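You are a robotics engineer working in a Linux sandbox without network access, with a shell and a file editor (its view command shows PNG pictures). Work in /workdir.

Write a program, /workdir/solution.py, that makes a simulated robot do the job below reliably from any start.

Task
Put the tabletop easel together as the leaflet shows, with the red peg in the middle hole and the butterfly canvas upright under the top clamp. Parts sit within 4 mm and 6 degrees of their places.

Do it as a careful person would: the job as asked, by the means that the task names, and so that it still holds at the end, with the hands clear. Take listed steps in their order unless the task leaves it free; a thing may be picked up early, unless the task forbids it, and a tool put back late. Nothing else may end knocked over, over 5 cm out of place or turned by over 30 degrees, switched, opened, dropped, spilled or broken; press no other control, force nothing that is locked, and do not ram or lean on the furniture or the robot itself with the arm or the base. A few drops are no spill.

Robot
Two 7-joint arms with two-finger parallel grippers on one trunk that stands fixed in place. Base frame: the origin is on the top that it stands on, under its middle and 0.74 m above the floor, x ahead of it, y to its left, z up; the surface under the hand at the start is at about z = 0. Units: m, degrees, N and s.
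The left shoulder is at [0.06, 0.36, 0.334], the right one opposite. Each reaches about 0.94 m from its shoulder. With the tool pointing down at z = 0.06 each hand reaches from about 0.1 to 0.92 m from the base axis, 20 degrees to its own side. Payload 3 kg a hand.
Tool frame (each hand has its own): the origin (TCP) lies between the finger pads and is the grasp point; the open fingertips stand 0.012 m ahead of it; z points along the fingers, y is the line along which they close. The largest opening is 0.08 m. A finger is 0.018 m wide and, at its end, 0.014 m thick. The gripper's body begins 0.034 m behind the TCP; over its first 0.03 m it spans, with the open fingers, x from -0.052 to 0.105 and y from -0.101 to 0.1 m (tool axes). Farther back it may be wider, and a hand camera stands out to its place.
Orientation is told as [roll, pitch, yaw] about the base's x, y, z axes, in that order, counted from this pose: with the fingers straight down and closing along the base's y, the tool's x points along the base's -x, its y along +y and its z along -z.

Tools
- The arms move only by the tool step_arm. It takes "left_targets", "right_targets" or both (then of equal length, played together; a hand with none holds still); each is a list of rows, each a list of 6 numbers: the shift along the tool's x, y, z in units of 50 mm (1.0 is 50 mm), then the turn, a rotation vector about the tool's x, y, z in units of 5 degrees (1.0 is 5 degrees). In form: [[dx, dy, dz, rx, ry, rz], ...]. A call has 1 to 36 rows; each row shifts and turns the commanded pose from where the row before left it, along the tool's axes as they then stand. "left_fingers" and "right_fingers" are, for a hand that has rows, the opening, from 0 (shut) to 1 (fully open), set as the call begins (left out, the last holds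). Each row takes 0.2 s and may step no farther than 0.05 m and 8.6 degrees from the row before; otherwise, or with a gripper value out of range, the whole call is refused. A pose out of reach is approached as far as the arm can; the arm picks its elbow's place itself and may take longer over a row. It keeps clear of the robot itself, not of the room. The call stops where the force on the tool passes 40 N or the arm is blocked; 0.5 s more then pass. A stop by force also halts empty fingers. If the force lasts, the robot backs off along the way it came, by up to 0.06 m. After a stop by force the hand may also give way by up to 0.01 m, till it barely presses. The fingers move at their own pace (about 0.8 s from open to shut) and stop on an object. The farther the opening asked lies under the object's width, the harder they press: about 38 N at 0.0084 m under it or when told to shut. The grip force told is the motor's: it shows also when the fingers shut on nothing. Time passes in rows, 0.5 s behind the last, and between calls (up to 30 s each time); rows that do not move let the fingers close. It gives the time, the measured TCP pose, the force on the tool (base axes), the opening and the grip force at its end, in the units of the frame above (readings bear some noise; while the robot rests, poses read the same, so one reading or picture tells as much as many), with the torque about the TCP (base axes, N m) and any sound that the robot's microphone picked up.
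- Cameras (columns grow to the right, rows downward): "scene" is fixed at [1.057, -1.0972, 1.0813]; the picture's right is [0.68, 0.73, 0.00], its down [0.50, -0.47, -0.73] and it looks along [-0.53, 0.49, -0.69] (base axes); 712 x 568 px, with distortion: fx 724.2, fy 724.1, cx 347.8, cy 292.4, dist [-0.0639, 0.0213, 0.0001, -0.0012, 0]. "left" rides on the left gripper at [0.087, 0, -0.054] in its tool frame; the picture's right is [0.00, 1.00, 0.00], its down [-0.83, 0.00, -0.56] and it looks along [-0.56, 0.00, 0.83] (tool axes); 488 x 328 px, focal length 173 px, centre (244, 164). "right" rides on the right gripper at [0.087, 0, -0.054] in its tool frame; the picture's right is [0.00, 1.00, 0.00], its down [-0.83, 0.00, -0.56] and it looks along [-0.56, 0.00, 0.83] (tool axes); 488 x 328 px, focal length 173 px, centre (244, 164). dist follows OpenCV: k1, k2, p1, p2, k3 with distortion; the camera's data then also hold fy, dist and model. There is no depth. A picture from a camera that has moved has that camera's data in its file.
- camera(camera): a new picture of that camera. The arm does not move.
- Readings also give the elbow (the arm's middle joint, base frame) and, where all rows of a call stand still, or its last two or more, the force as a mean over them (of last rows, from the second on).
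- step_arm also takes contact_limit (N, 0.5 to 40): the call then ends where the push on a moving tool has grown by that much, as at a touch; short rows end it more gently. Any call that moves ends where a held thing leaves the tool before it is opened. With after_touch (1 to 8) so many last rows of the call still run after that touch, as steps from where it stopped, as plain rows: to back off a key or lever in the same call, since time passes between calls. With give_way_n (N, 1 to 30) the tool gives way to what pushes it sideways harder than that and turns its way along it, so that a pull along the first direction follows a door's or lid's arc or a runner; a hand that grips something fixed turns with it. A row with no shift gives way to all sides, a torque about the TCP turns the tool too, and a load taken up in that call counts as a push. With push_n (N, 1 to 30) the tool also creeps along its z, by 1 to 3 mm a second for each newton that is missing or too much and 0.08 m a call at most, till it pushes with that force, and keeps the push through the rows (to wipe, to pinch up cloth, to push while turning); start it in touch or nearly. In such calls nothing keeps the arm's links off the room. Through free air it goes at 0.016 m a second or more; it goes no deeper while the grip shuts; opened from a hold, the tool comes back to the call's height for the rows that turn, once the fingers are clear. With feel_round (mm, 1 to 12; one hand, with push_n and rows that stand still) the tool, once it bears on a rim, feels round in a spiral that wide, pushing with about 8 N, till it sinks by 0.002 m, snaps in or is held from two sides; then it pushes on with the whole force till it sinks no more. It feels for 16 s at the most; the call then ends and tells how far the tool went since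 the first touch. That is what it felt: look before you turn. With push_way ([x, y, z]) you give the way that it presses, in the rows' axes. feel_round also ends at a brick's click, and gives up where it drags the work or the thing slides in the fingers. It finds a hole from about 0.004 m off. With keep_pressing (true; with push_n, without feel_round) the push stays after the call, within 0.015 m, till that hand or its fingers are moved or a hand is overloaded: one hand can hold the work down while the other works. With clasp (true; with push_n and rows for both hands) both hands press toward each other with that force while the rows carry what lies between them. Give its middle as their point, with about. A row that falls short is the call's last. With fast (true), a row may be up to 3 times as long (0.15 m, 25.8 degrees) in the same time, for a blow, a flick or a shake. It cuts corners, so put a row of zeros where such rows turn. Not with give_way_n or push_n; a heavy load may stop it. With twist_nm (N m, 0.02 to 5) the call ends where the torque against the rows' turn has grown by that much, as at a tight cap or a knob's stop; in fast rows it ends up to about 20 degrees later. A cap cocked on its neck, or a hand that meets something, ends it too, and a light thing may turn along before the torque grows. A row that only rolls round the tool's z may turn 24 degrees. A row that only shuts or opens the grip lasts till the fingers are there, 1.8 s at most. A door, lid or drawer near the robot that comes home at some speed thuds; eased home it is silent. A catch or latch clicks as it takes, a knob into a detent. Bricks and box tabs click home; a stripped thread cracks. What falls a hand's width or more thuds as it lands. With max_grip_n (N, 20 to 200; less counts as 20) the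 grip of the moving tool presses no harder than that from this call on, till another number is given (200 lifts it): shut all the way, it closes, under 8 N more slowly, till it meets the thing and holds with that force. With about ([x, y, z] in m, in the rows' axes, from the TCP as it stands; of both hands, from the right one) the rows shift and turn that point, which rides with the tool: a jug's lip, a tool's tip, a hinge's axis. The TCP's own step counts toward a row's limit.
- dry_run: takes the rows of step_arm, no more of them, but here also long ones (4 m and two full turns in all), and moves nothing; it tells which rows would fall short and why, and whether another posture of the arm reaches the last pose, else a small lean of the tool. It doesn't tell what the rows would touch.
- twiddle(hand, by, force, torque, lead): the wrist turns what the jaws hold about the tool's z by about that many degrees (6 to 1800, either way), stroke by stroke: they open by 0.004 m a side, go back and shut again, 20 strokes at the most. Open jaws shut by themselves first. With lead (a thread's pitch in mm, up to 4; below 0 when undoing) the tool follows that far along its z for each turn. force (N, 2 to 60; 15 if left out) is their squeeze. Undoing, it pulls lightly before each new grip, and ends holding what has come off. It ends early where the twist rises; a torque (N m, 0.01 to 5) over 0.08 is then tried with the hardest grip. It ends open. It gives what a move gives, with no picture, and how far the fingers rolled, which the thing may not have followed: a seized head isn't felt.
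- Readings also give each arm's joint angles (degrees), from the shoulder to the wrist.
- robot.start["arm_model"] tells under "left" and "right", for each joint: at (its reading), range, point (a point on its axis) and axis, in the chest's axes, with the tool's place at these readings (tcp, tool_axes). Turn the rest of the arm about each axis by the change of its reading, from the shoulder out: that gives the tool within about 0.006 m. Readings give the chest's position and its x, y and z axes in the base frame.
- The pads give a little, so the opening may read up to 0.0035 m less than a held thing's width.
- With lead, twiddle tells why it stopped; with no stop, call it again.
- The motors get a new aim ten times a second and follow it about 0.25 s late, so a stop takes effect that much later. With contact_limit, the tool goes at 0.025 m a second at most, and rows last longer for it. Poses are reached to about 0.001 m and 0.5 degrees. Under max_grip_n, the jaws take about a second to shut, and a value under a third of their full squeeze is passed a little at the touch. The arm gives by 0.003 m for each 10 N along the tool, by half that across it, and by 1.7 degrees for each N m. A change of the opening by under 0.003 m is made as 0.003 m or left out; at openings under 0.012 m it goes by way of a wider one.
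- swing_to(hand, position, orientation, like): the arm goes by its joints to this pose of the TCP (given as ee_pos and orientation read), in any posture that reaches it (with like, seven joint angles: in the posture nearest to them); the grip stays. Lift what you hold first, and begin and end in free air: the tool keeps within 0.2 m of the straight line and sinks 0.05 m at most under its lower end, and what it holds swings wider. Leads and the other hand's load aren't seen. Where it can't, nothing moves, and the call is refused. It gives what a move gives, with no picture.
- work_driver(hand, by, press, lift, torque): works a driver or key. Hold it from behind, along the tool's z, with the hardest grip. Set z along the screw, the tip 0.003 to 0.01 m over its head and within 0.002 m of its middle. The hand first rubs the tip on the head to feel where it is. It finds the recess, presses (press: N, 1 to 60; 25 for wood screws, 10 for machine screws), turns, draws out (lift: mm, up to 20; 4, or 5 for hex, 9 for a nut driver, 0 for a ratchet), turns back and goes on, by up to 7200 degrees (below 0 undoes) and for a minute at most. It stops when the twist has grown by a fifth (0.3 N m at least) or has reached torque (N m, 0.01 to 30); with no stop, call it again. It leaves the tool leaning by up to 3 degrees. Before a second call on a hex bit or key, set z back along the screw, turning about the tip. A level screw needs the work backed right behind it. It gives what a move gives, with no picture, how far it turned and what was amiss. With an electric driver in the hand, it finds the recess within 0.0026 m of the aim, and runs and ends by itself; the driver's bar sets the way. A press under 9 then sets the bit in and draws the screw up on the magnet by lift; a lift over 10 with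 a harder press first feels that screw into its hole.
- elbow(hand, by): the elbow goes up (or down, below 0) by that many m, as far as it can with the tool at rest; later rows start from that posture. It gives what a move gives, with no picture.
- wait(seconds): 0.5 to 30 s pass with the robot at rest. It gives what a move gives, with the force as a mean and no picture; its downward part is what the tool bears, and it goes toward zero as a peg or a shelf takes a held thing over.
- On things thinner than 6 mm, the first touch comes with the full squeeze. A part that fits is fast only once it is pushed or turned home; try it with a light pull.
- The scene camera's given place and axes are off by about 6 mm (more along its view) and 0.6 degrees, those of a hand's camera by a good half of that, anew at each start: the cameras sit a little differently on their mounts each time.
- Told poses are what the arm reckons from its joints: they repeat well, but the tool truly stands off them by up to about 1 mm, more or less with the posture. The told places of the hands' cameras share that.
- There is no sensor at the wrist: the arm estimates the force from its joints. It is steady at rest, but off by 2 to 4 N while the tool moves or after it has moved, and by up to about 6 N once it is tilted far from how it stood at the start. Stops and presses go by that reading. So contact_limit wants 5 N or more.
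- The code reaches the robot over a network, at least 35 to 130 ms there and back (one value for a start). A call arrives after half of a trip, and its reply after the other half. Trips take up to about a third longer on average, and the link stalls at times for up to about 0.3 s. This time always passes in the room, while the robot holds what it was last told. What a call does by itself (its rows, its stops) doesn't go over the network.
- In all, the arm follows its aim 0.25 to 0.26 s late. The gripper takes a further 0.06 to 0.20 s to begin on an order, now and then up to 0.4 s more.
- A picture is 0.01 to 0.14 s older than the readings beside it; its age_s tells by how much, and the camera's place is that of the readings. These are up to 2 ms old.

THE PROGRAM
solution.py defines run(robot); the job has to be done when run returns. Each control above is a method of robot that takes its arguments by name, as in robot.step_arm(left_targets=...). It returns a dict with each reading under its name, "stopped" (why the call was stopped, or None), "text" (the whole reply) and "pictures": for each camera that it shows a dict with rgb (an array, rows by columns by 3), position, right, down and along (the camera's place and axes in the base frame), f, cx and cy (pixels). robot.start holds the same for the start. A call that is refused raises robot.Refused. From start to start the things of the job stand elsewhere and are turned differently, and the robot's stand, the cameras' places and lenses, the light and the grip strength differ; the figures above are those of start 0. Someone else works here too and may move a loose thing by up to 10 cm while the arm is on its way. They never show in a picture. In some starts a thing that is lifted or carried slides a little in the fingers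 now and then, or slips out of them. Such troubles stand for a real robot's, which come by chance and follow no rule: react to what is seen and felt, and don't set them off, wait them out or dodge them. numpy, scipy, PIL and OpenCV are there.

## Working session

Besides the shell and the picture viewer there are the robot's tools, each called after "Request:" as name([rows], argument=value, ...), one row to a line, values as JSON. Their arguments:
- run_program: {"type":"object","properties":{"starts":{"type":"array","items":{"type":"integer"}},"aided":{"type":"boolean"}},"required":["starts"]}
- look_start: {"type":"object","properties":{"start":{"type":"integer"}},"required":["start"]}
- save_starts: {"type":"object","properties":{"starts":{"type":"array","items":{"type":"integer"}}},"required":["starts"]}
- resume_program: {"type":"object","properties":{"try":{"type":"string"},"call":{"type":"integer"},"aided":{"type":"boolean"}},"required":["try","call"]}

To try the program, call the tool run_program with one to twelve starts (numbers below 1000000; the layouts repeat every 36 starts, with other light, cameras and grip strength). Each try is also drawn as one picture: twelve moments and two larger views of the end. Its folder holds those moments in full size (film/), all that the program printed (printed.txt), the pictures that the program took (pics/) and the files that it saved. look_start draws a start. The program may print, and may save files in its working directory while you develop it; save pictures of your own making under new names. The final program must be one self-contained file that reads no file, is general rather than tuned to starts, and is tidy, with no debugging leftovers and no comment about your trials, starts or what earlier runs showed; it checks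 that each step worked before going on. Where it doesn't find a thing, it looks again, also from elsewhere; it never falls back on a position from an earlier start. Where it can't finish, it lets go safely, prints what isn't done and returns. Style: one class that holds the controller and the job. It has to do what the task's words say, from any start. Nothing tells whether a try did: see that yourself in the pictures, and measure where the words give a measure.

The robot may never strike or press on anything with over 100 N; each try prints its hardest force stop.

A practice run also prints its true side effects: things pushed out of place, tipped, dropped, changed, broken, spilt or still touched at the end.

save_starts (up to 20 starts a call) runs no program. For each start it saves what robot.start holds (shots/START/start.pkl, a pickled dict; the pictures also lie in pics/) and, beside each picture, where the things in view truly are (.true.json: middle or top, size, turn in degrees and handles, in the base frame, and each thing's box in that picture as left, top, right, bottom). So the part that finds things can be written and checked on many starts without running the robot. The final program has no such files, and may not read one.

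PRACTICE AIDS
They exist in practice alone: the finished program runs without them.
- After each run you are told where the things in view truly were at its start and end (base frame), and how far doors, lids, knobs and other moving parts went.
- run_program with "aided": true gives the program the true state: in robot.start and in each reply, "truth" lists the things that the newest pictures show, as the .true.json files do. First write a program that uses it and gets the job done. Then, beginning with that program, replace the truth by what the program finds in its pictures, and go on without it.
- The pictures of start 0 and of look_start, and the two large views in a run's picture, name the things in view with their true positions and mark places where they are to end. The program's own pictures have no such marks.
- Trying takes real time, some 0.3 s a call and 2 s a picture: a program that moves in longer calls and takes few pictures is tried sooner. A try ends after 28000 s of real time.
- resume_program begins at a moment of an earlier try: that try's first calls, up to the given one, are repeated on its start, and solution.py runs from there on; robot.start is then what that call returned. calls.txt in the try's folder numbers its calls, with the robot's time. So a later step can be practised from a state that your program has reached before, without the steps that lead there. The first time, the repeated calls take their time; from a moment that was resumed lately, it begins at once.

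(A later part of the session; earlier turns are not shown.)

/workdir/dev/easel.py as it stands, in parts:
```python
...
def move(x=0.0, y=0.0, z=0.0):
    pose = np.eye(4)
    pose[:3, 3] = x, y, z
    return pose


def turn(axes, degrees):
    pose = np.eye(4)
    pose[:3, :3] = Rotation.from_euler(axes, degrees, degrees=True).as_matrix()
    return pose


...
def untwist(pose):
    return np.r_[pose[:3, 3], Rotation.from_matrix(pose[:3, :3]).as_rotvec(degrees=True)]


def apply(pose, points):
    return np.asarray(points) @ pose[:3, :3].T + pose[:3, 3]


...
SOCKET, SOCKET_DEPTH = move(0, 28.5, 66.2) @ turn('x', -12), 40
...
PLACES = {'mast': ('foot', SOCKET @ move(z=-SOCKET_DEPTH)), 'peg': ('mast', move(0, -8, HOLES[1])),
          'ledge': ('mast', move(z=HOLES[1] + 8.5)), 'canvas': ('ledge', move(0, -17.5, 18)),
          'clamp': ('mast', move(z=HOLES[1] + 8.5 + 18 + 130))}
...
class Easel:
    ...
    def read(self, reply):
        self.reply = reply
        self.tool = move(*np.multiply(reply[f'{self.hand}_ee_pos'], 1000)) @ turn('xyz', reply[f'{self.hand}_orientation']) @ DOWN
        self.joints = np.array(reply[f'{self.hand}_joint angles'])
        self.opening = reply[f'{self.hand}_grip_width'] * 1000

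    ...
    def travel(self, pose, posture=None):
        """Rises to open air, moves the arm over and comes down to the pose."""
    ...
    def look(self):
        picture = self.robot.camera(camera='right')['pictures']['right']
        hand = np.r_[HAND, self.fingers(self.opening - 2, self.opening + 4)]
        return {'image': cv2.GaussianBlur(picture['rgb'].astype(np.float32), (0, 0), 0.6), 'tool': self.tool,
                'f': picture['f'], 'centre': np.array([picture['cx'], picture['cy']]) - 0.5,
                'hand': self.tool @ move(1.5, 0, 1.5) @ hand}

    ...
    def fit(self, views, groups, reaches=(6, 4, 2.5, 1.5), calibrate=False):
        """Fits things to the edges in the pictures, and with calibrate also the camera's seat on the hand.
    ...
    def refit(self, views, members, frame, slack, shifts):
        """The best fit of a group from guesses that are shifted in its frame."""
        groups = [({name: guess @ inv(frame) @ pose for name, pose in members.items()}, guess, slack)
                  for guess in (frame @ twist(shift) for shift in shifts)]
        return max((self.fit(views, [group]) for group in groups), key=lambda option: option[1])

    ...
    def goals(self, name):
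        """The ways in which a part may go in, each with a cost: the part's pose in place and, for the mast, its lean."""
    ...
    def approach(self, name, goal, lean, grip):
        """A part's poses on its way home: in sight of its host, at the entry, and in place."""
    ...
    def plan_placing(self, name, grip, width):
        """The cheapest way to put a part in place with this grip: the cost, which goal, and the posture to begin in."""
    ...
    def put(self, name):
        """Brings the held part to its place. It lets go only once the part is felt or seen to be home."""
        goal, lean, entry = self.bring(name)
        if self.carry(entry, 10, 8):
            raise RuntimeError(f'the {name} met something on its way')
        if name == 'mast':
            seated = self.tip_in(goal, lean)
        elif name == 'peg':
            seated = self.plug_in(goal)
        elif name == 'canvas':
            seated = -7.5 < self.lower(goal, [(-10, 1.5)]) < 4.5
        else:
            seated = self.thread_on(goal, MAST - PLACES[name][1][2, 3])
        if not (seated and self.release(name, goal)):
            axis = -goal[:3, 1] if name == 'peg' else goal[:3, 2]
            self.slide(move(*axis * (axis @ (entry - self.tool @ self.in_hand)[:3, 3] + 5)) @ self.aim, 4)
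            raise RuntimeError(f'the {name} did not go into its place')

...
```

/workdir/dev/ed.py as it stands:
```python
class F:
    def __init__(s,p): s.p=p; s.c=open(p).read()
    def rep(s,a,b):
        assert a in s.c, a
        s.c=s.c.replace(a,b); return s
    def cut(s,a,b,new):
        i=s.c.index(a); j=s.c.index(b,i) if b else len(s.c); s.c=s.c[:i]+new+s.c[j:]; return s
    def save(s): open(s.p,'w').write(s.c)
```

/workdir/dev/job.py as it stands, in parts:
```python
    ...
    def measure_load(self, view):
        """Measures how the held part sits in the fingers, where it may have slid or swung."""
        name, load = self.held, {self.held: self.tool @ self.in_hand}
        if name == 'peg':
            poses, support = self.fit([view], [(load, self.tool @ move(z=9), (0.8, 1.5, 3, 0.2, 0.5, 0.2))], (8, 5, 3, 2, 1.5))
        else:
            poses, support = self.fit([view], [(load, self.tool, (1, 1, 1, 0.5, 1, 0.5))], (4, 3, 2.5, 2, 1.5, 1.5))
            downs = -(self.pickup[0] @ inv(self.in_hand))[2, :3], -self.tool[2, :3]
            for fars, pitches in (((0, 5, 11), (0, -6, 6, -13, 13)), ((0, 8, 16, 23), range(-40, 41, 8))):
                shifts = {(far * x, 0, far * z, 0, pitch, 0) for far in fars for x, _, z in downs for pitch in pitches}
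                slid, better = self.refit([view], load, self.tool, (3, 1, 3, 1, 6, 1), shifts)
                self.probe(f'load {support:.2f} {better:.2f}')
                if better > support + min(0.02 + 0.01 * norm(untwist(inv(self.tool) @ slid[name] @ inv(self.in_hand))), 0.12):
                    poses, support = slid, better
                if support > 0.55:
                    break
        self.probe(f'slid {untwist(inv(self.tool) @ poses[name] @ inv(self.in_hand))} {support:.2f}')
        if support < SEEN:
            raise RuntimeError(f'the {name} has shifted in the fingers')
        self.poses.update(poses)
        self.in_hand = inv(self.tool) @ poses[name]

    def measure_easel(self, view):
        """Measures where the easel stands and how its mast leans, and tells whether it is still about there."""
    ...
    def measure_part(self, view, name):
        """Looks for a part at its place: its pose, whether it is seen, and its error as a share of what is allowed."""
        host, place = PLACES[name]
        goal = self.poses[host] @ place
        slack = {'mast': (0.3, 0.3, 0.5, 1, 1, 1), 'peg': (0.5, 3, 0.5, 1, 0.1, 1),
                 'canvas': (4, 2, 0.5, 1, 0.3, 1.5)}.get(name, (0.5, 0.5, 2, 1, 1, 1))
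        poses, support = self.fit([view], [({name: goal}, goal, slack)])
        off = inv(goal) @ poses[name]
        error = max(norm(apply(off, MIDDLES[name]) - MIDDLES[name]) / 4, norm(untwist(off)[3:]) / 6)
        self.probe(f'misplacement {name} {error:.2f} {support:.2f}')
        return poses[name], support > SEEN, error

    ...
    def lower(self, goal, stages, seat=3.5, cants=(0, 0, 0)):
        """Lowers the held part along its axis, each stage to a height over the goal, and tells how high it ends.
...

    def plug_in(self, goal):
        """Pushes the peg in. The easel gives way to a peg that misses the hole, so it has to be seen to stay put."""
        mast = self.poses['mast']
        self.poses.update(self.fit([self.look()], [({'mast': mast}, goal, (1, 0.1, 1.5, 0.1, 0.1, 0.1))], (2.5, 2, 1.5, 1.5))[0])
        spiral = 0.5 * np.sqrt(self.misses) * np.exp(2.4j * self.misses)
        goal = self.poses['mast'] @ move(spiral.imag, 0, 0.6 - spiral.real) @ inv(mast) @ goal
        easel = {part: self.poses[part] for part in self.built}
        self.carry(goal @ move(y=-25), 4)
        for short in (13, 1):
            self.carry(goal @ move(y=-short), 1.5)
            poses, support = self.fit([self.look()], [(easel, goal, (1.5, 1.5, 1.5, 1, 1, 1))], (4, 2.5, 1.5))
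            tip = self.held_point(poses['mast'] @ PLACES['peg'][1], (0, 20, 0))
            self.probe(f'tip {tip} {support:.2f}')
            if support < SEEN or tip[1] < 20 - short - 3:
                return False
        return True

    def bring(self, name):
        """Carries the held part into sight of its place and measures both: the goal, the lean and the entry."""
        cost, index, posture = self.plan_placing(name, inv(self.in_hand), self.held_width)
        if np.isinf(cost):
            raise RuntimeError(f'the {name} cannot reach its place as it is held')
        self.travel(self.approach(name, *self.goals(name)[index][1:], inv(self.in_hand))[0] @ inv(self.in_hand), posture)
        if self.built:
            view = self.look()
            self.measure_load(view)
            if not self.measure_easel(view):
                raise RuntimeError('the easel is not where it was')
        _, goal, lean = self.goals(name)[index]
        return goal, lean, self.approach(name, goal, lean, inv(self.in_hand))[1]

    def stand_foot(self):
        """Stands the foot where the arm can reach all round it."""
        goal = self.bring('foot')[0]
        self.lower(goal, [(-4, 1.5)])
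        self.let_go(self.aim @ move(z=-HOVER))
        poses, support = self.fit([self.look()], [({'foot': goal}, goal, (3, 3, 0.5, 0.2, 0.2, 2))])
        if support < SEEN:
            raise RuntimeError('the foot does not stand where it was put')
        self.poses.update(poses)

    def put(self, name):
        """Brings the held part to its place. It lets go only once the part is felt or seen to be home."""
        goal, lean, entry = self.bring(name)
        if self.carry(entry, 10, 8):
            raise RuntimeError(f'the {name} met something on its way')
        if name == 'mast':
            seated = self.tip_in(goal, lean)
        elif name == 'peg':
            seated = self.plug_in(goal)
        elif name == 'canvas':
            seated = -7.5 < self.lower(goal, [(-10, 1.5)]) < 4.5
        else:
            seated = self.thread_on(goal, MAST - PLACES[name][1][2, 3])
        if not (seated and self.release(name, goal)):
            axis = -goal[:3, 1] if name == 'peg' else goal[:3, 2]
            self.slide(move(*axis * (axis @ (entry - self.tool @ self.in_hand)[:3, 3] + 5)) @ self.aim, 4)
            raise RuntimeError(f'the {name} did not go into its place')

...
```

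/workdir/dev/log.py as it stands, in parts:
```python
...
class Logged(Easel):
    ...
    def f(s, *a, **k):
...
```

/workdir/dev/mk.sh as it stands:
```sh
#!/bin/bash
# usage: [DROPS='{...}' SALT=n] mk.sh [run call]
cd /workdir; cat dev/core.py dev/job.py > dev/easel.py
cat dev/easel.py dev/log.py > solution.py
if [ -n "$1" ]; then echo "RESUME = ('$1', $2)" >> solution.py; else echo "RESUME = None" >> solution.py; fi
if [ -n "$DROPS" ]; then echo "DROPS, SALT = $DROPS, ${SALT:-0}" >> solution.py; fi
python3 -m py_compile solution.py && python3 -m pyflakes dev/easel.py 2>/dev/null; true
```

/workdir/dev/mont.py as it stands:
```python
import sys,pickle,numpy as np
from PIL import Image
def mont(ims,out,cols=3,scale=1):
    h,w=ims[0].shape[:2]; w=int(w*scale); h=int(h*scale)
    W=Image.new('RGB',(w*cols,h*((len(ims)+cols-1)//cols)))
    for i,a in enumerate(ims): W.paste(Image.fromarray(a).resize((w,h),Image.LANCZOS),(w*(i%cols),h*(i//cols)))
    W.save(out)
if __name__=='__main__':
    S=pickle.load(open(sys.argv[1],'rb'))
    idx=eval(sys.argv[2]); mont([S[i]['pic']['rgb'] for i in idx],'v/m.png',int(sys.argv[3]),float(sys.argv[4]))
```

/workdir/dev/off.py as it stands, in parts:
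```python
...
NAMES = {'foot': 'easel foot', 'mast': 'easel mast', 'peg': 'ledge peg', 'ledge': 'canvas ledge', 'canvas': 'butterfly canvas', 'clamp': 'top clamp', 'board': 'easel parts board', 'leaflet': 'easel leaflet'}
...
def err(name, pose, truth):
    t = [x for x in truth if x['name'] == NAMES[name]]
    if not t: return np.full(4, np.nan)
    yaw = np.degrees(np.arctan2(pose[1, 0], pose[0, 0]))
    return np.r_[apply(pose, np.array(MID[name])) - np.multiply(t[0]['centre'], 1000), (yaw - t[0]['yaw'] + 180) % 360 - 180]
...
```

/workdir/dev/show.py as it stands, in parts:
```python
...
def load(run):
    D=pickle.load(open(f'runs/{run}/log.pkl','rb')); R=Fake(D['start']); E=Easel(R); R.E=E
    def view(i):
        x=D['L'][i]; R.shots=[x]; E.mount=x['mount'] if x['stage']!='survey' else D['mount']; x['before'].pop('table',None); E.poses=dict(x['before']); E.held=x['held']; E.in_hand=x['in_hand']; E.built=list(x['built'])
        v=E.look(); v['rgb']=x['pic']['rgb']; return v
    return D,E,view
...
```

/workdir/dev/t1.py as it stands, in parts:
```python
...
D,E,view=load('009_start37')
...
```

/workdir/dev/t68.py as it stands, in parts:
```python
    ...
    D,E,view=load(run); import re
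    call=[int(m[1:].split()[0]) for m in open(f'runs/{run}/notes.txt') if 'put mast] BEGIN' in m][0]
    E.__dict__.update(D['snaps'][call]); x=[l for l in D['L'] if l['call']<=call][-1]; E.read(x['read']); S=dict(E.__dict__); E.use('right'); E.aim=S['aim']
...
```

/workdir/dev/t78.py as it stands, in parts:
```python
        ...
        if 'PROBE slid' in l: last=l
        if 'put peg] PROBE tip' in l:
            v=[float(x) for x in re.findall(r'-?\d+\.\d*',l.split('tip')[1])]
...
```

View /workdir/v/m.png

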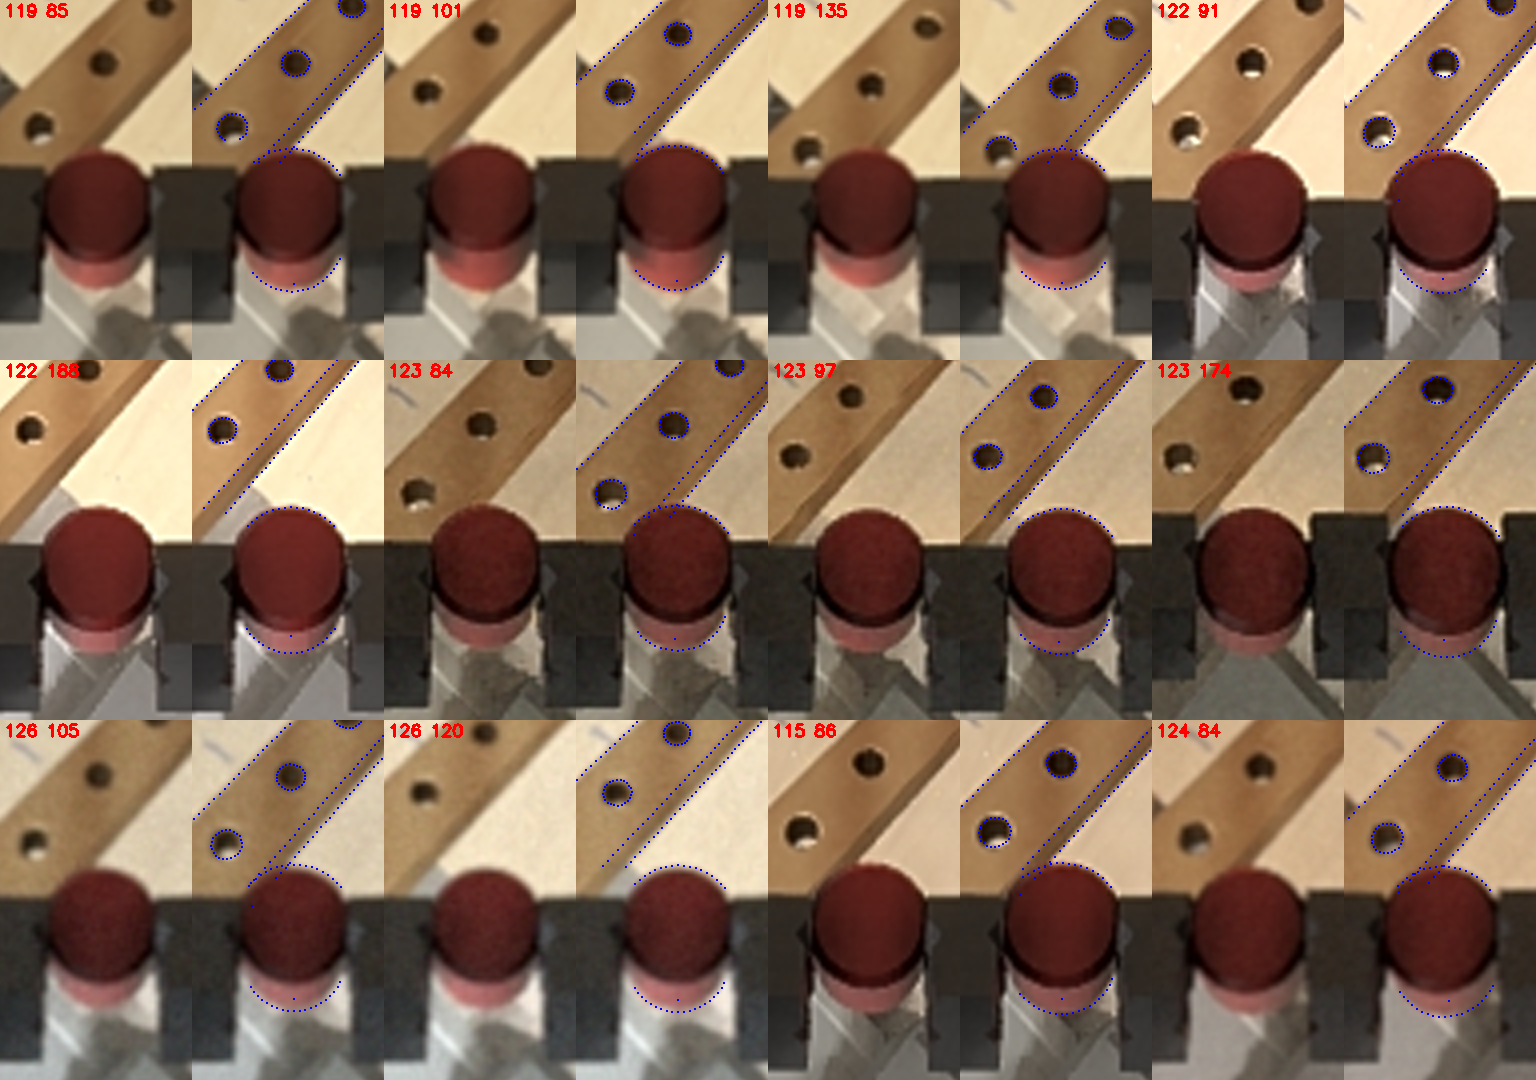

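```bash
cd /workdir; cat > dev/t80.py <<'E'
from show import *
import glob,re
rows=[]
for r in sorted(glob.glob('runs/0[3-9]*_start*/log.pkl')):
    run=r.split('/')[1]; D=pickle.load(open(r,'rb')); notes=open(f'runs/{run}/notes.txt').read().split('\n')
    for i,x in enumerate(D['L']):
        if x['stage']=='put peg' and x['held']=='peg' and 'peg' in x.get('after',{}) and x['truth']:
            t=[t for t in x['truth'] if 'peg' in t['name']]; m=[t for t in x['truth'] if 'mast' in t['name']]
            if not t: continue
            P=x['after']['peg']; tilt=np.degrees(np.arccos(abs(P[2,1])))
            nxt=[l for l in notes if l and x['call']<int(l[1:].split()[0])<=x['call']+9]
            tips=[l for l in nxt if 'PROBE tip' in l]
            if not tips: continue
            miss=any('did not go' in l for l in nxt)
            z=untwist(inv(x['tool'])@P)[:3]
            M=x['after'].get('mast',x['before']['mast'])
            rel=(err('peg',P,x['truth'])[:3]-err('mast',M,x['truth'])[:3])@M[:3,:3]
            print(run[1:3]+run[9:],x['call'],'MISS' if miss else 'ok  ',f'tilt {min(t[0]["tilt"],180-t[0]["tilt"])-tilt:+.1f}','inhand',z,'rel',rel,f'w {x["opening"]:.1f}',re.sub(' +',' ',tips[0].split('tip')[1]))
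            rows.append((run,i,miss))
pickle.dump(rows,open('dev/pegs.pkl','wb'))
E
OMP_NUM_THREADS=1 python3 dev/t80.py | sed -E 's/ +/ /g' | sort -k3,3 -s
```

```text
3060 117 MISS tilt -0.4 inhand [-11.4 -0.2 14.1] rel [-0.3 -1.1 1.1] w 16.3 [1.5 6.1 1.7] 0.37
3076 85 MISS tilt -1.4 inhand [-11.7 0. 14.5] rel [-3.7 -2.7 2.1] w 16.3 [1.3 8.3 0.8] 0.31
3076 95 MISS tilt -1.9 inhand [-11.5 -0.2 15.2] rel [-1.7 -2.6 1.2] w 16.3 [1.8 7.5 2.1] 0.35
3076 377 MISS tilt +0.7 inhand [-11.9 -0.5 15.5] rel [-1.3 -1.2 1.3] w 16.3 [-0.5 7.5 -0.7] 0.22
3078 79 MISS tilt -1.3 inhand [-12.6 -0.8 13.5] rel [-1.5 -3.3 1. ] w 16.1 [-0.3 7. -2.4] 0.23
3478 85 MISS tilt +0.7 inhand [-12. -0.6 12.1] rel [-0.4 -0.3 0. ] w 16.4 [0.2 8.2 0.5] 0.48
3478 100 MISS tilt -0.0 inhand [-12. -0.5 12.1] rel [ 0.2 -0.6 0.2] w 16.4 [-0.9 5.8 0.7] 0.40
3478 136 MISS tilt +0.0 inhand [-13. -0.4 15.8] rel [-0.7 -0.8 0.7] w 16.1 [-0.1 7.4 0.8] 0.41
3478 149 MISS tilt +0.4 inhand [-12.9 -0.5 15.8] rel [-0.4 -0.7 0.3] w 16.1 [0.3 7.9 0.7] 0.42
3478 213 MISS tilt +0.7 inhand [-13.2 -0.4 14.1] rel [0.6 0.6 0.1] w 16.1 [0. 7.6 0.2] 0.43
3479 141 MISS tilt +4.4 inhand [-11.5 -0.2 14. ] rel [ 1.5 -1.8 -0.9] w 16.8 [ 0.1 5.4 -1.5] 0.38
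3479 154 MISS tilt +6.5 inhand [-11.5 -0.1 14. ] rel [ 0.8 -0.7 -1.3] w 16.8 [0.2 7.5 0.7] 0.29
3482 133 MISS tilt +5.9 inhand [-10.9 -0.2 15.4] rel [ 1.9 -1.2 -0.3] w 16.2 [ 1.5 6.6 -0.3] 0.35
3482 147 MISS tilt +9.3 inhand [-10.4 -0.2 16.6] rel [ 3.2 -0.9 -2.1] w 16.2 [-0.1 8.3 -0.1] 0.31
3482 184 MISS tilt +5.2 inhand [-10.4 -0.2 16.9] rel [ 2.2 0.1 -1.1] w 16.2 [-0.8 6.3 -0.5] 0.42
3482 200 MISS tilt +7.7 inhand [-10. -0.3 16.7] rel [ 2.4 -1. -1.8] w 16.2 [ 0.2 5.7 -1.6] 0.42
51101 140 MISS tilt -3.7 inhand [-11.7 -0.5 18. ] rel [-1.2 -1.7 2.1] w 16.2 [1.4 8.7 0.6] 0.32
51101 154 MISS tilt -2.2 inhand [-11.7 -0.4 17.9] rel [-1.3 -2.3 1.4] w 16.2 [1.7 7.9 0.3] 0.33
55119 85 MISS tilt -1.6 inhand [-12.2 -0.6 12.3] rel [-1.6 -2.6 1.4] w 16.4 [2. 7.8 1.8] 0.38
55119 101 MISS tilt +4.2 inhand [-12.2 -0.8 11.2] rel [-0.6 -3.3 0.7] w 16.4 [1.9 7.9 0.4] 0.33
55122 91 MISS tilt -1.5 inhand [-11.6 0.1 17.2] rel [-0.4 -0.6 1.2] w 16.0 [-0. 7.1 0.1] 0.25
55123 84 MISS tilt -0.8 inhand [-11.6 -0.6 16.1] rel [-0.7 -2.5 1.1] w 16.2 [1.2 9.1 0.4] 0.29
55126 105 MISS tilt -0.5 inhand [-12. -0.2 14.8] rel [-0.9 -4.7 1.9] w 16.4 [-0.5 7.4 1.4] 0.51
3060 127 ok tilt +2.2 inhand [-11.2 -0.1 14.9] rel [ 0. -1.4 0.2] w 16.3 [ 1.1 6.1 -0.5] 0.52
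3072 79 ok tilt +0.8 inhand [-12.7 -0.8 13.1] rel [-0. -1. 1.2] w 16.5 [ 0.1 7.6 -0.5] 0.53
3073 82 ok tilt +0.3 inhand [-11.5 -0.2 12.7] rel [-0.5 -0.8 0.6] w 16.5 [0.3 7.2 0. ] 0.57
3074 81 ok tilt -0.2 inhand [-11.9 -0. 11.9] rel [-0.8 -1.5 0.5] w 16.5 [0.2 7.5 0.1] 0.49
3075 81 ok tilt -0.4 inhand [-12. -0. 13.1] rel [-0.7 0.2 0.3] w 16.5 [-0. 7.6 0.6] 0.49
3077 112 ok tilt +0.4 inhand [-11.5 0.1 12.5] rel [0.1 0. 0.8] w 16.3 [ 0.5 8.4 -0.6] 0.52
3078 176 ok tilt +0.4 inhand [-11.6 -0.6 11.9] rel [-0. 0.1 0.6] w 16.4 [0.2 8.4 0.1] 0.45
3476 140 ok tilt -0.9 inhand [-12.8 -0.4 13.1] rel [-0.3 -0.4 0.9] w 16.6 [0. 7.4 0.8] 0.54
3477 85 ok tilt -0.6 inhand [-11.8 0.2 13.2] rel [-0.8 -1.4 0.5] w 16.3 [-0. 8.1 0.2] 0.55
3478 186 ok tilt +0.4 inhand [-13. -0.5 13.3] rel [ 0.4 -0.2 0.7] w 16.4 [0.7 6.9 0.9] 0.45
3478 281 ok tilt +1.1 inhand [-12.1 -0.5 16.2] rel [ 0.2 -1.5 0.5] w 16.1 [0.4 8.4 0.5] 0.46
3479 193 ok tilt +0.4 inhand [-12. -0.3 12.8] rel [-0.7 -0.8 0.4] w 16.8 [-0.7 7. 0.3] 0.59
3480 84 ok tilt +1.3 inhand [-11.3 0.3 14.1] rel [ 0.7 -0.1 -0.1] w 16.5 [ 1. 8. -0.4] 0.56
3481 83 ok tilt +0.6 inhand [-11.4 -0.5 12.7] rel [-1.3 -1. 1.2] w 16.3 [0.2 8.5 0.5] 0.50
3482 236 ok tilt -0.6 inhand [-12.5 -0.2 13.6] rel [ 0.1 -1.1 1.1] w 16.2 [-0. 7.4 0.7] 0.55
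3483 84 ok tilt -0.8 inhand [-11.5 -0.8 11.9] rel [-1. -1.1 1.3] w 16.5 [-0.1 7.5 -0.2] 0.52
4884 87 ok tilt -0.5 inhand [-12.8 -0.4 13.2] rel [-0.8 -0.9 0.1] w 16.4 [0.5 8. 0.7] 0.56
4985 117 ok tilt -0.6 inhand [-13.1 -0.3 12.7] rel [-0.3 -0.5 0.6] w 16.5 [0.6 7.6 1.1] 0.46
4986 87 ok tilt -2.5 inhand [-12.2 -0.8 14.6] rel [-0.9 -0.3 0.2] w 16.4 [-0.2 7.5 1. ] 0.54
4988 83 ok tilt +0.4 inhand [-11.6 -0.4 13.4] rel [-1.1 -3. 0.7] w 16.3 [0.3 7.6 1.1] 0.52
4991 84 ok tilt +0.5 inhand [-12.1 -0.9 12.4] rel [-0.5 -1. 0.9] w 16.5 [-0. 6.5 0.4] 0.52
51101 191 ok tilt +0.8 inhand [-12.1 -0.5 11.9] rel [-2.4 -5.1 1.6] w 16.5 [-0.3 8.4 0.5] 0.52
51103 160 ok tilt +0.3 inhand [-12. -0.9 11.4] rel [-0.2 -2.7 0.8] w 16.6 [ 0. 8.4 -0. ] 0.51
51104 366 ok tilt -0.6 inhand [-10.3 -0.8 11.6] rel [-1. -1.1 1.1] w 16.3 [0.3 6.8 0.9] 0.47
51105 150 ok tilt -0.5 inhand [-11.8 -0.7 12.4] rel [-0.5 -1.6 0.8] w 16.7 [-0. 7. 0.9] 0.53
51106 123 ok tilt -0.1 inhand [-12. -0.5 12.7] rel [-0.4 0.3 0.8] w 16.5 [0.5 8.8 0.9] 0.54
51107 297 ok tilt -0.7 inhand [-12.4 -0.5 11.7] rel [ 0. -1.2 0.9] w 16.4 [-0.4 7.4 0.6] 0.48
52102 86 ok tilt +0.1 inhand [-12.5 -0.3 14. ] rel [ 0.3 -0.1 0.5] w 16.2 [0.3 7.9 0.3] 0.54
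52108 556 ok tilt +0.5 inhand [-12. -0.8 14.1] rel [-0.8 -3. 0.9] w 16.2 [0.3 7.3 0.3] 0.51
52109 147 ok tilt -1.4 inhand [-12.3 -0.3 17.5] rel [-1.6 -1.8 1. ] w 16.2 [0.3 8.6 0.2] 0.50
52110 152 ok tilt +0.9 inhand [-12.1 -0.2 13.3] rel [-0.3 -0.9 0.7] w 16.4 [-0.3 8.3 1. ] 0.56
52111 152 ok tilt +0.5 inhand [-11.3 -0.4 13.5] rel [-0.9 -0.9 0.7] w 16.3 [0.4 7.4 0.1] 0.49
52112 86 ok tilt -0.4 inhand [-12.2 -1.2 14.1] rel [-0.5 -2.5 1.4] w 16.2 [-0.7 7.6 0.7] 0.54
52113 117 ok tilt -1.2 inhand [-10.7 0.2 16.1] rel [-0.9 0. 0.6] w 16.4 [0.1 7.5 0.7] 0.52
52114 122 ok tilt +0.3 inhand [-12. -0.4 14.4] rel [-0.5 -2.3 1.5] w 16.3 [-0. 7.6 0.7] 0.52
54200 84 ok tilt +0.4 inhand [-10.2 -0.4 15.2] rel [-0.2 -2.4 0.6] w 16.3 [0.4 6.8 0.5] 0.50
55115 86 ok tilt -0.7 inhand [-12.2 -0.6 14.4] rel [-1.3 -3.4 1.2] w 16.1 [-0.2 9.2 0.1] 0.59
55116 86 ok tilt +0.3 inhand [-10.2 0.1 13.5] rel [-1.2 -1.6 0.8] w 16.6 [0.4 7.1 1.2] 0.53
55117 85 ok tilt -0.8 inhand [-11.9 -0.6 13.3] rel [-1.5 -1.6 0.6] w 16.6 [-0. 7.3 1.2] 0.55
55118 185 ok tilt -0.6 inhand [-11.7 -0.5 13.4] rel [-1.6 -3.4 1.8] w 16.2 [-0. 8.2 0.9] 0.49
55119 135 ok tilt +0.2 inhand [-12. -0.7 14.8] rel [-1.5 -3.8 1.9] w 16.1 [-1. 8.1 0.9] 0.47
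55120 110 ok tilt -0.7 inhand [-12.2 -0.4 13.1] rel [-0.8 -2.5 1. ] w 16.3 [0.5 8. 0.8] 0.51
55121 85 ok tilt -0.4 inhand [-11.7 0.1 13.4] rel [-1.8 -3.1 1.2] w 16.2 [-0. 8.5 0.7] 0.49
55122 188 ok tilt -0.2 inhand [-11.4 0. 14.5] rel [-0.8 -0.9 0.5] w 16.3 [0.1 6.3 1.1] 0.53
55123 97 ok tilt -0.7 inhand [-11.6 -0.6 16.2] rel [-0.6 -2.8 1.1] w 16.2 [2. 7.5 2. ] 0.39
55123 174 ok tilt -1.4 inhand [-12. -0.5 10.6] rel [-0.8 -3.6 1.7] w 16.9 [-0.9 7.1 0.8] 0.55
55124 84 ok tilt -0.8 inhand [-12.7 -0.5 13.7] rel [-1.5 -2.1 0.5] w 16.5 [-0. 7.1 1.1] 0.48
55125 87 ok tilt -0.2 inhand [-11.2 -1. 14.4] rel [-0.7 -3.4 1.1] w 16.2 [-0.3 8.6 0.3] 0.61
55126 120 ok tilt +0.1 inhand [-12.1 -0.2 14.7] rel [-0.8 -4.7 1.6] w 16.4 [-0. 6.5 1.5] 0.48
```

```bash
cd /workdir; cat > dev/t81.py <<'E'
from show import *
from multiprocessing import Pool
rows=pickle.load(open('dev/pegs.pkl','rb'))
def T(truth,n):
    t=[x for x in truth if x['name']==NAMES[n]]; return t[0] if t else None
def job(a):
    run,i,miss=a; D,E,view=load(run); x,y=D['L'][i:i+2]
    if y['stage']!='put peg': return None
    tr=y['truth']+x['truth']; f,m,p=T(tr,'foot'),T(tr,'mast'),T(y['truth'],'peg')
    if not(f and m and p): return None
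    F=move(*np.multiply(f['centre'][:2],1000))@turn('z',f['yaw']); s=apply(F@SOCKET,(0,0,-20)); c=np.multiply(m['centre'],1000)
    hole=s+(c-s)*68/125; pt=np.multiply(p['centre'],1000)
    v1=view(i); v2=view(i+1); M=E.poses['mast']; ih=E.in_hand; E.poses['peg']=v2['tool']@ih
    front=1 if (M[:3,1]@F[:3,1])>0 else -1
    goal=M@PLACES['peg'][1]; R=(F@SOCKET)[:3,:3]
    def e(M2,ih=ih): return ((apply(v2['tool']@ih,(0,1,0))-pt)-(apply(M2,(0,0,88))-hole))@R
    out={'first':e(M)}; rs=(2.5,2,1.5,1.5)
    out['now']=e(E.fit([v2],[({'mast':M},goal,(1,.1,1.5,.1,.1,.1))],rs)[0]['mast'])
    out['two']=e(E.fit([v1,v2],[({'mast':M},goal,(1.5,3,1.5,.1,.1,.1))],rs)[0]['mast'])
    out['two1']=e(E.fit([v1,v2],[({'mast':M},goal,(1.5,3,1.5,1,1,1))],rs)[0]['mast'])
    out['one']=e(E.fit([v2],[({'mast':M},goal,(1.5,3,1.5,.1,.1,.1))],rs)[0]['mast'])
    out['one1']=e(E.fit([v2],[({'mast':M},goal,(1.5,3,1.5,1,1,1))],rs)[0]['mast'])
    out['peg']=(apply(v2['tool']@ih,(0,1,0))-pt)@R; out['mast']=(apply(M,(0,0,88))-hole)@R
    return a,out
if __name__=='__main__':
    res=[r for r in Pool(2).map(job,[r for r in rows if r[0] not in('034_start82','034_start79','034_start78')]) if r]; print(len(res))
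    np.set_printoptions(precision=2)
    for k in res[0][1]:
        a=np.array([r[1][k] for r in res]); m=np.array([r[0][2] for r in res]); print(k,'mean',a.mean(0),'sd',a.std(0),'miss mean',a[m].mean(0))
    pickle.dump(res,open('dev/pegres.pkl','wb'))
    for r in res:
        if r[0][2]: print(r[0],r[1]['now'].round(1),r[1]['two'].round(1),r[1]['peg'].round(1))
E
OMP_NUM_THREADS=1 python3 dev/t81.py
```

```text
57
first mean [-0.83 -1.58  0.98] sd [0.68 1.07 0.68] miss mean [-1.37 -2.33  1.63]
now mean [-0.7  -1.57  1.33] sd [0.66 1.07 0.77] miss mean [-1.33 -2.32  2.01]
two mean [-0.45 -0.56  0.51] sd [0.72 1.38 0.75] miss mean [-1.19 -1.83  1.39]
two1 mean [-0.44 -0.56  0.52] sd [0.7  1.37 0.75] miss mean [-1.16 -1.79  1.38]
one mean [-0.48 -0.7   0.93] sd [0.66 1.29 0.8 ] miss mean [-1.12 -1.58  1.65]
one1 mean [-0.46 -0.75  0.94] sd [0.67 1.3  0.8 ] miss mean [-1.11 -1.62  1.63]
peg mean [-0.2  -0.25  0.78] sd [0.69 0.9  0.65] miss mean [-0.58 -0.91  1.25]
mast mean [ 0.63  1.33 -0.2 ] sd [0.64 0.59 0.43] miss mean [ 0.79  1.41 -0.39]
('030_start60', 25, True) [-1.6 -2.   1.7] [-1.3 -1.2  1.2] [-1.3 -1.4  1.1]
('030_start76', 18, True) [-2.6 -2.1  1.7] [-2.8 -3.4  2.2] [-0.9 -0.9  1.2]
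('030_start76', 22, True) [-2.3 -2.7  0.7] [-2.3 -2.5  0.6] [-1.2 -1.6  0.2]
('030_start76', 82, True) [-2.5 -2.2  2. ] [-2.4 -1.9  1.7] [-1.4 -1.1  1.2]
('030_start78', 18, True) [-1.6 -3.7  1.6] [-1.9 -4.9  2.1] [-0.7 -2.   2. ]
('051_start101', 36, True) [-0.9 -0.7  2.6] [-0.4  1.   0.9] [-0.4  0.8  1.7]
('051_start101', 40, True) [-0.5 -2.   2.2] [-0.1 -0.7  0.8] [0.3 0.3 1.2]
('055_start119', 18, True) [-1.3 -2.3  2.4] [-1.1 -1.7  1.5] [-0.5 -1.   1.5]
('055_start119', 23, True) [ 0.2 -2.3  1.4] [ 0.5 -1.2  0.5] [ 0.5 -0.6  0.9]
('055_start122', 18, True) [-2.  -1.5  3.6] [-1.8 -0.7  3.1] [-1.7 -0.4  2.8]
('055_start123', 18, True) [-0.6 -2.4  2. ] [-0.3 -1.1  0.7] [ 0.3 -0.7  0.3]
('055_start126', 26, True) [-0.3 -3.8  2.3] [-0.2 -3.7  1.5] [ 0.1 -2.5  0.8]
```

```bash
cd /workdir; cat > /tmp/e.py <<'E'
import sys; sys.path.insert(0,'dev')
from ed import F
F('dev/job.py').rep('''(8, 5, 3, 2, 1.5))
        else:''','''(8, 5, 3, 2, 1.5))
            # The bright wood behind it eats into the dark head's far edge, so it seems deeper in the fingers than it is.
            poses[name] = move(*0.7 * self.tool[:3, 2]) @ poses[name]
        else:''').rep('''                if support > 0.55:
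                    break
''','').rep('''        poses, support = self.fit([view], [({name: goal}, goal, slack)])
        off =''','''        sideways = range(-36, 37, 9) if name == 'canvas' else [0]
        poses, support = self.refit([view], {name: goal}, goal, slack, [(x, 0, 0, 0, 0, 0) for x in sideways])
        off =''').rep('''    def plug_in(self, goal):
        """Pushes the peg in. The easel gives way to a peg that misses the hole, so it has to be seen to stay put."""
        mast = self.poses['mast']
        self.poses.update(self.fit([self.look()], [({'mast': mast}, goal, (1, 0.1, 1.5, 0.1, 0.1, 0.1))], (2.5, 2, 1.5, 1.5))[0])
''','''    def plug_in(self, goal, far_view):
        """Pushes the peg in. The easel gives way to a peg that misses the hole, so it has to be seen to stay put."""
        mast, slack = self.poses['mast'], (1.5, 3, 1.5, 0.1, 0.1, 0.1)
        self.poses.update(self.fit([far_view, self.look()], [({'mast': mast}, goal, slack)], (2.5, 2, 1.5, 1.5))[0])
''').rep("move(spiral.imag, 0, 0.6 - spiral.real)","move(spiral.imag, 0, spiral.real)").cut('''    def bring(self, name):''','''        self.lower(goal, [(-4, 1.5)])''','''    def bring(self, name):
        """Carries the held part into sight of its place, and tells which of its goals it is bound for."""
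        cost, index, posture = self.plan_placing(name, inv(self.in_hand), self.held_width)
        if np.isinf(cost):
            raise RuntimeError(f'the {name} cannot reach its place as it is held')
        self.travel(self.approach(name, *self.goals(name)[index][1:], inv(self.in_hand))[0] @ inv(self.in_hand), posture)
        return index

    def stand_foot(self):
        """Stands the foot where the arm can reach all round it."""
        _, goal, _ = self.goals('foot')[self.bring('foot')]
''').rep('''        goal, lean, entry = self.bring(name)
        if self.carry''','''        index, view = self.bring(name), self.look()
        self.measure_load(view)
        if not self.measure_easel(view):
            raise RuntimeError('the easel is not where it was')
        _, goal, lean = self.goals(name)[index]
        entry = self.approach(name, goal, lean, inv(self.in_hand))[1]
        if self.carry''').rep("self.plug_in(goal)","self.plug_in(goal, view)").save()
E
python3 /tmp/e.py; dev/mk.sh; cat > dev/t82.py <<'E'
from show import *
import glob
from multiprocessing import Pool
def job(r):
    try: D,E,view=load(r)
    except Exception: return []
    out=[]; sn=sorted(D['snaps'])
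    for i,l in enumerate(D['L']):
        n=l['held']
        if l['stage'].startswith('put ') and n and n!='peg' and n in l.get('after',{}):
            v=view(i); S=D['snaps'][max(c for c in sn if c<l['call'])]; E.pickup=S['pickup']; msg=[]; E.probe=msg.append; t=time.process_time()
            try: E.measure_load(v)
            except RuntimeError: continue
            d=untwist(inv(l['tool'])@E.poses[n]@inv(l['after'][n])@l['tool'])
            if norm(d)>1.5: out.append(f"{r[1:3]}_{r[9:]} {i} {n} d{d} old{err(n,l['after'][n],l['truth'] or [])} new{err(n,E.poses[n],l['truth'] or [])} {msg[:2]} {time.process_time()-t:.0f}s")
            else: out.append('')
        if l['stage'] in('release canvas',) or (l['stage']=='inspect'):
            v=view(i); msg=[]; E.probe=msg.append; E.measure_easel(v); p,seen,e=E.measure_part(v,'canvas')
            out.append(f"{r[1:3]}_{r[9:]} {i} {l['stage']} {msg} {err('canvas',p,l['truth'] or [])}" if e>0.6 or not seen else '')
    return out
if __name__=='__main__':
    res=sum(Pool(2).map(job,[r[5:] for p in sys.argv[1:] for r in sorted(glob.glob('runs/'+p))]),[]); print(len(res))
    for x in res:
        if x: print(re.sub(' +',' ',x) if 0 else ' '.join(x.split()))
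E
OMP_NUM_THREADS=1 timeout 570 python3 dev/t82.py '049*' '05[1245]*'
```

```text
199
51_101 119 clamp d[ 0.5 -0.2 -0.4 0. 2. 0.8] old[-1.2 -0.2 -0.9 0.4] new[-0.6 -0.1 0.1 -0.6] ['load 0.64 0.74', 'load 0.74 0.76'] 1s
51_104 104 release canvas ['misplacement canvas 0.70 0.86'] [ 0.4 -0.8 1. 0. ]
51_104 118 inspect ['misplacement canvas 0.66 0.64'] [-1.2 -1.2 0.7 3.3]
51_106 65 clamp d[ 0.9 -0.1 -1. 0.1 5.3 0. ] old[-1.4 0.2 -1.4 1.2] new[0.1 0.1 0.9 0.1] ['load 0.67 0.78', 'load 0.78 0.78'] 1s
51_106 67 clamp d[ 0.7 -0.1 -1. 0.1 6.3 -0.2] old[-1.3 0.4 -2.3 1.4] new[0.1 0.3 0.3 0.2] ['load 0.72 0.81', 'load 0.81 0.81'] 1s
51_106 77 clamp d[ 0.2 -0.1 -0.4 0.2 3.9 0. ] old[-0.8 0.6 -0.9 0.8] new[-0.1 0.6 0.3 -0. ] ['load 0.74 0.82', 'load 0.82 0.82'] 1s
51_106 79 clamp d[ 0.3 -0.1 -0.4 0.1 3.8 -0.1] old[-1. -0. -0.2 1.2] new[-0.3 -0.1 1.1 0.5] ['load 0.74 0.84', 'load 0.84 0.84'] 1s
51_106 128 clamp d[ 0.3 0. -0.2 -0.1 1.7 -0.1] old[ 0.5 -0.2 0.1 0.3] new[ 0.6 -0.8 0.7 0.4] ['load 0.70 0.73', 'load 0.73 0.77'] 1s
51_106 130 clamp d[ 0.3 -0. -0.2 -0.1 2.2 -0. ] old[-0.1 0.7 0. 0.3] new[ 0. -0.1 0.7 0.3] ['load 0.69 0.77', 'load 0.77 0.77'] 1s
51_107 109 clamp d[-0.4 0. 0. -0. 1.7 0. ] old[-0.9 -1. 0.3 -0.2] new[-0.8 -1. 0.4 -0.2] ['load 0.65 0.71', 'load 0.71 0.71'] 1s
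51_107 111 inspect ['misplacement canvas 0.78 0.69'] [-1.5 -1.4 1.1 2. ]
52_102 31 canvas d[-8.8 -0.2 11.3 -0.1 5.1 0.1] old[-8.5 -4.1 12.1 2.5] new[-1.9 -0.3 1.3 1.2] ['load 0.26 0.56', 'load 0.56 0.86'] 1s
52_108 182 inspect ['misplacement canvas 0.88 0.82'] [-0.3 -0.2 1.5 1.5]
52_111 51 canvas d[-10.5 -0.2 6.4 -0.1 1.5 0.1] old[ 1.3 -1.1 11.2 0.4] new[-1.1 0.8 1. -0. ] ['load 0.44 0.73', 'load 0.73 0.89'] 1s
52_112 31 canvas d[-5.7 0.3 9.3 0.2 3.8 -0. ] old[-7.2 -2.6 9.6 1. ] new[-1.2 0.2 1.9 0.4] ['load 0.26 0.64', 'load 0.64 0.88'] 1s
54_200 38 inspect ['misplacement canvas 1.19 0.74'] [-0.2 -1.4 0.8 1.2]
55_117 32 release canvas ['misplacement canvas 0.66 0.84'] [-1.7 -0.2 0.9 0.4]
55_118 125 canvas d[11.9 0. 11.6 -0.1 0.5 -0. ] old[-18.9 -4.4 -0.7 0.3] new[-2.1 -1.4 -1.1 0.2] ['load 0.64 0.66', 'load 0.64 0.87'] 1s
55_118 126 release canvas ['misplacement canvas 4.91 0.62'] [-3.3 -2.2 2.1 -1.4]
55_118 132 inspect ['misplacement canvas 5.29 0.56'] [-1. -0.9 2.3 -0.5]
55_118 133 inspect ['misplacement canvas 5.46 0.44'] [-0.8 1.6 2.4 -0.1]
55_120 46 inspect ['misplacement canvas 0.65 0.68'] [0.2 1. 1.6 0.6]
```

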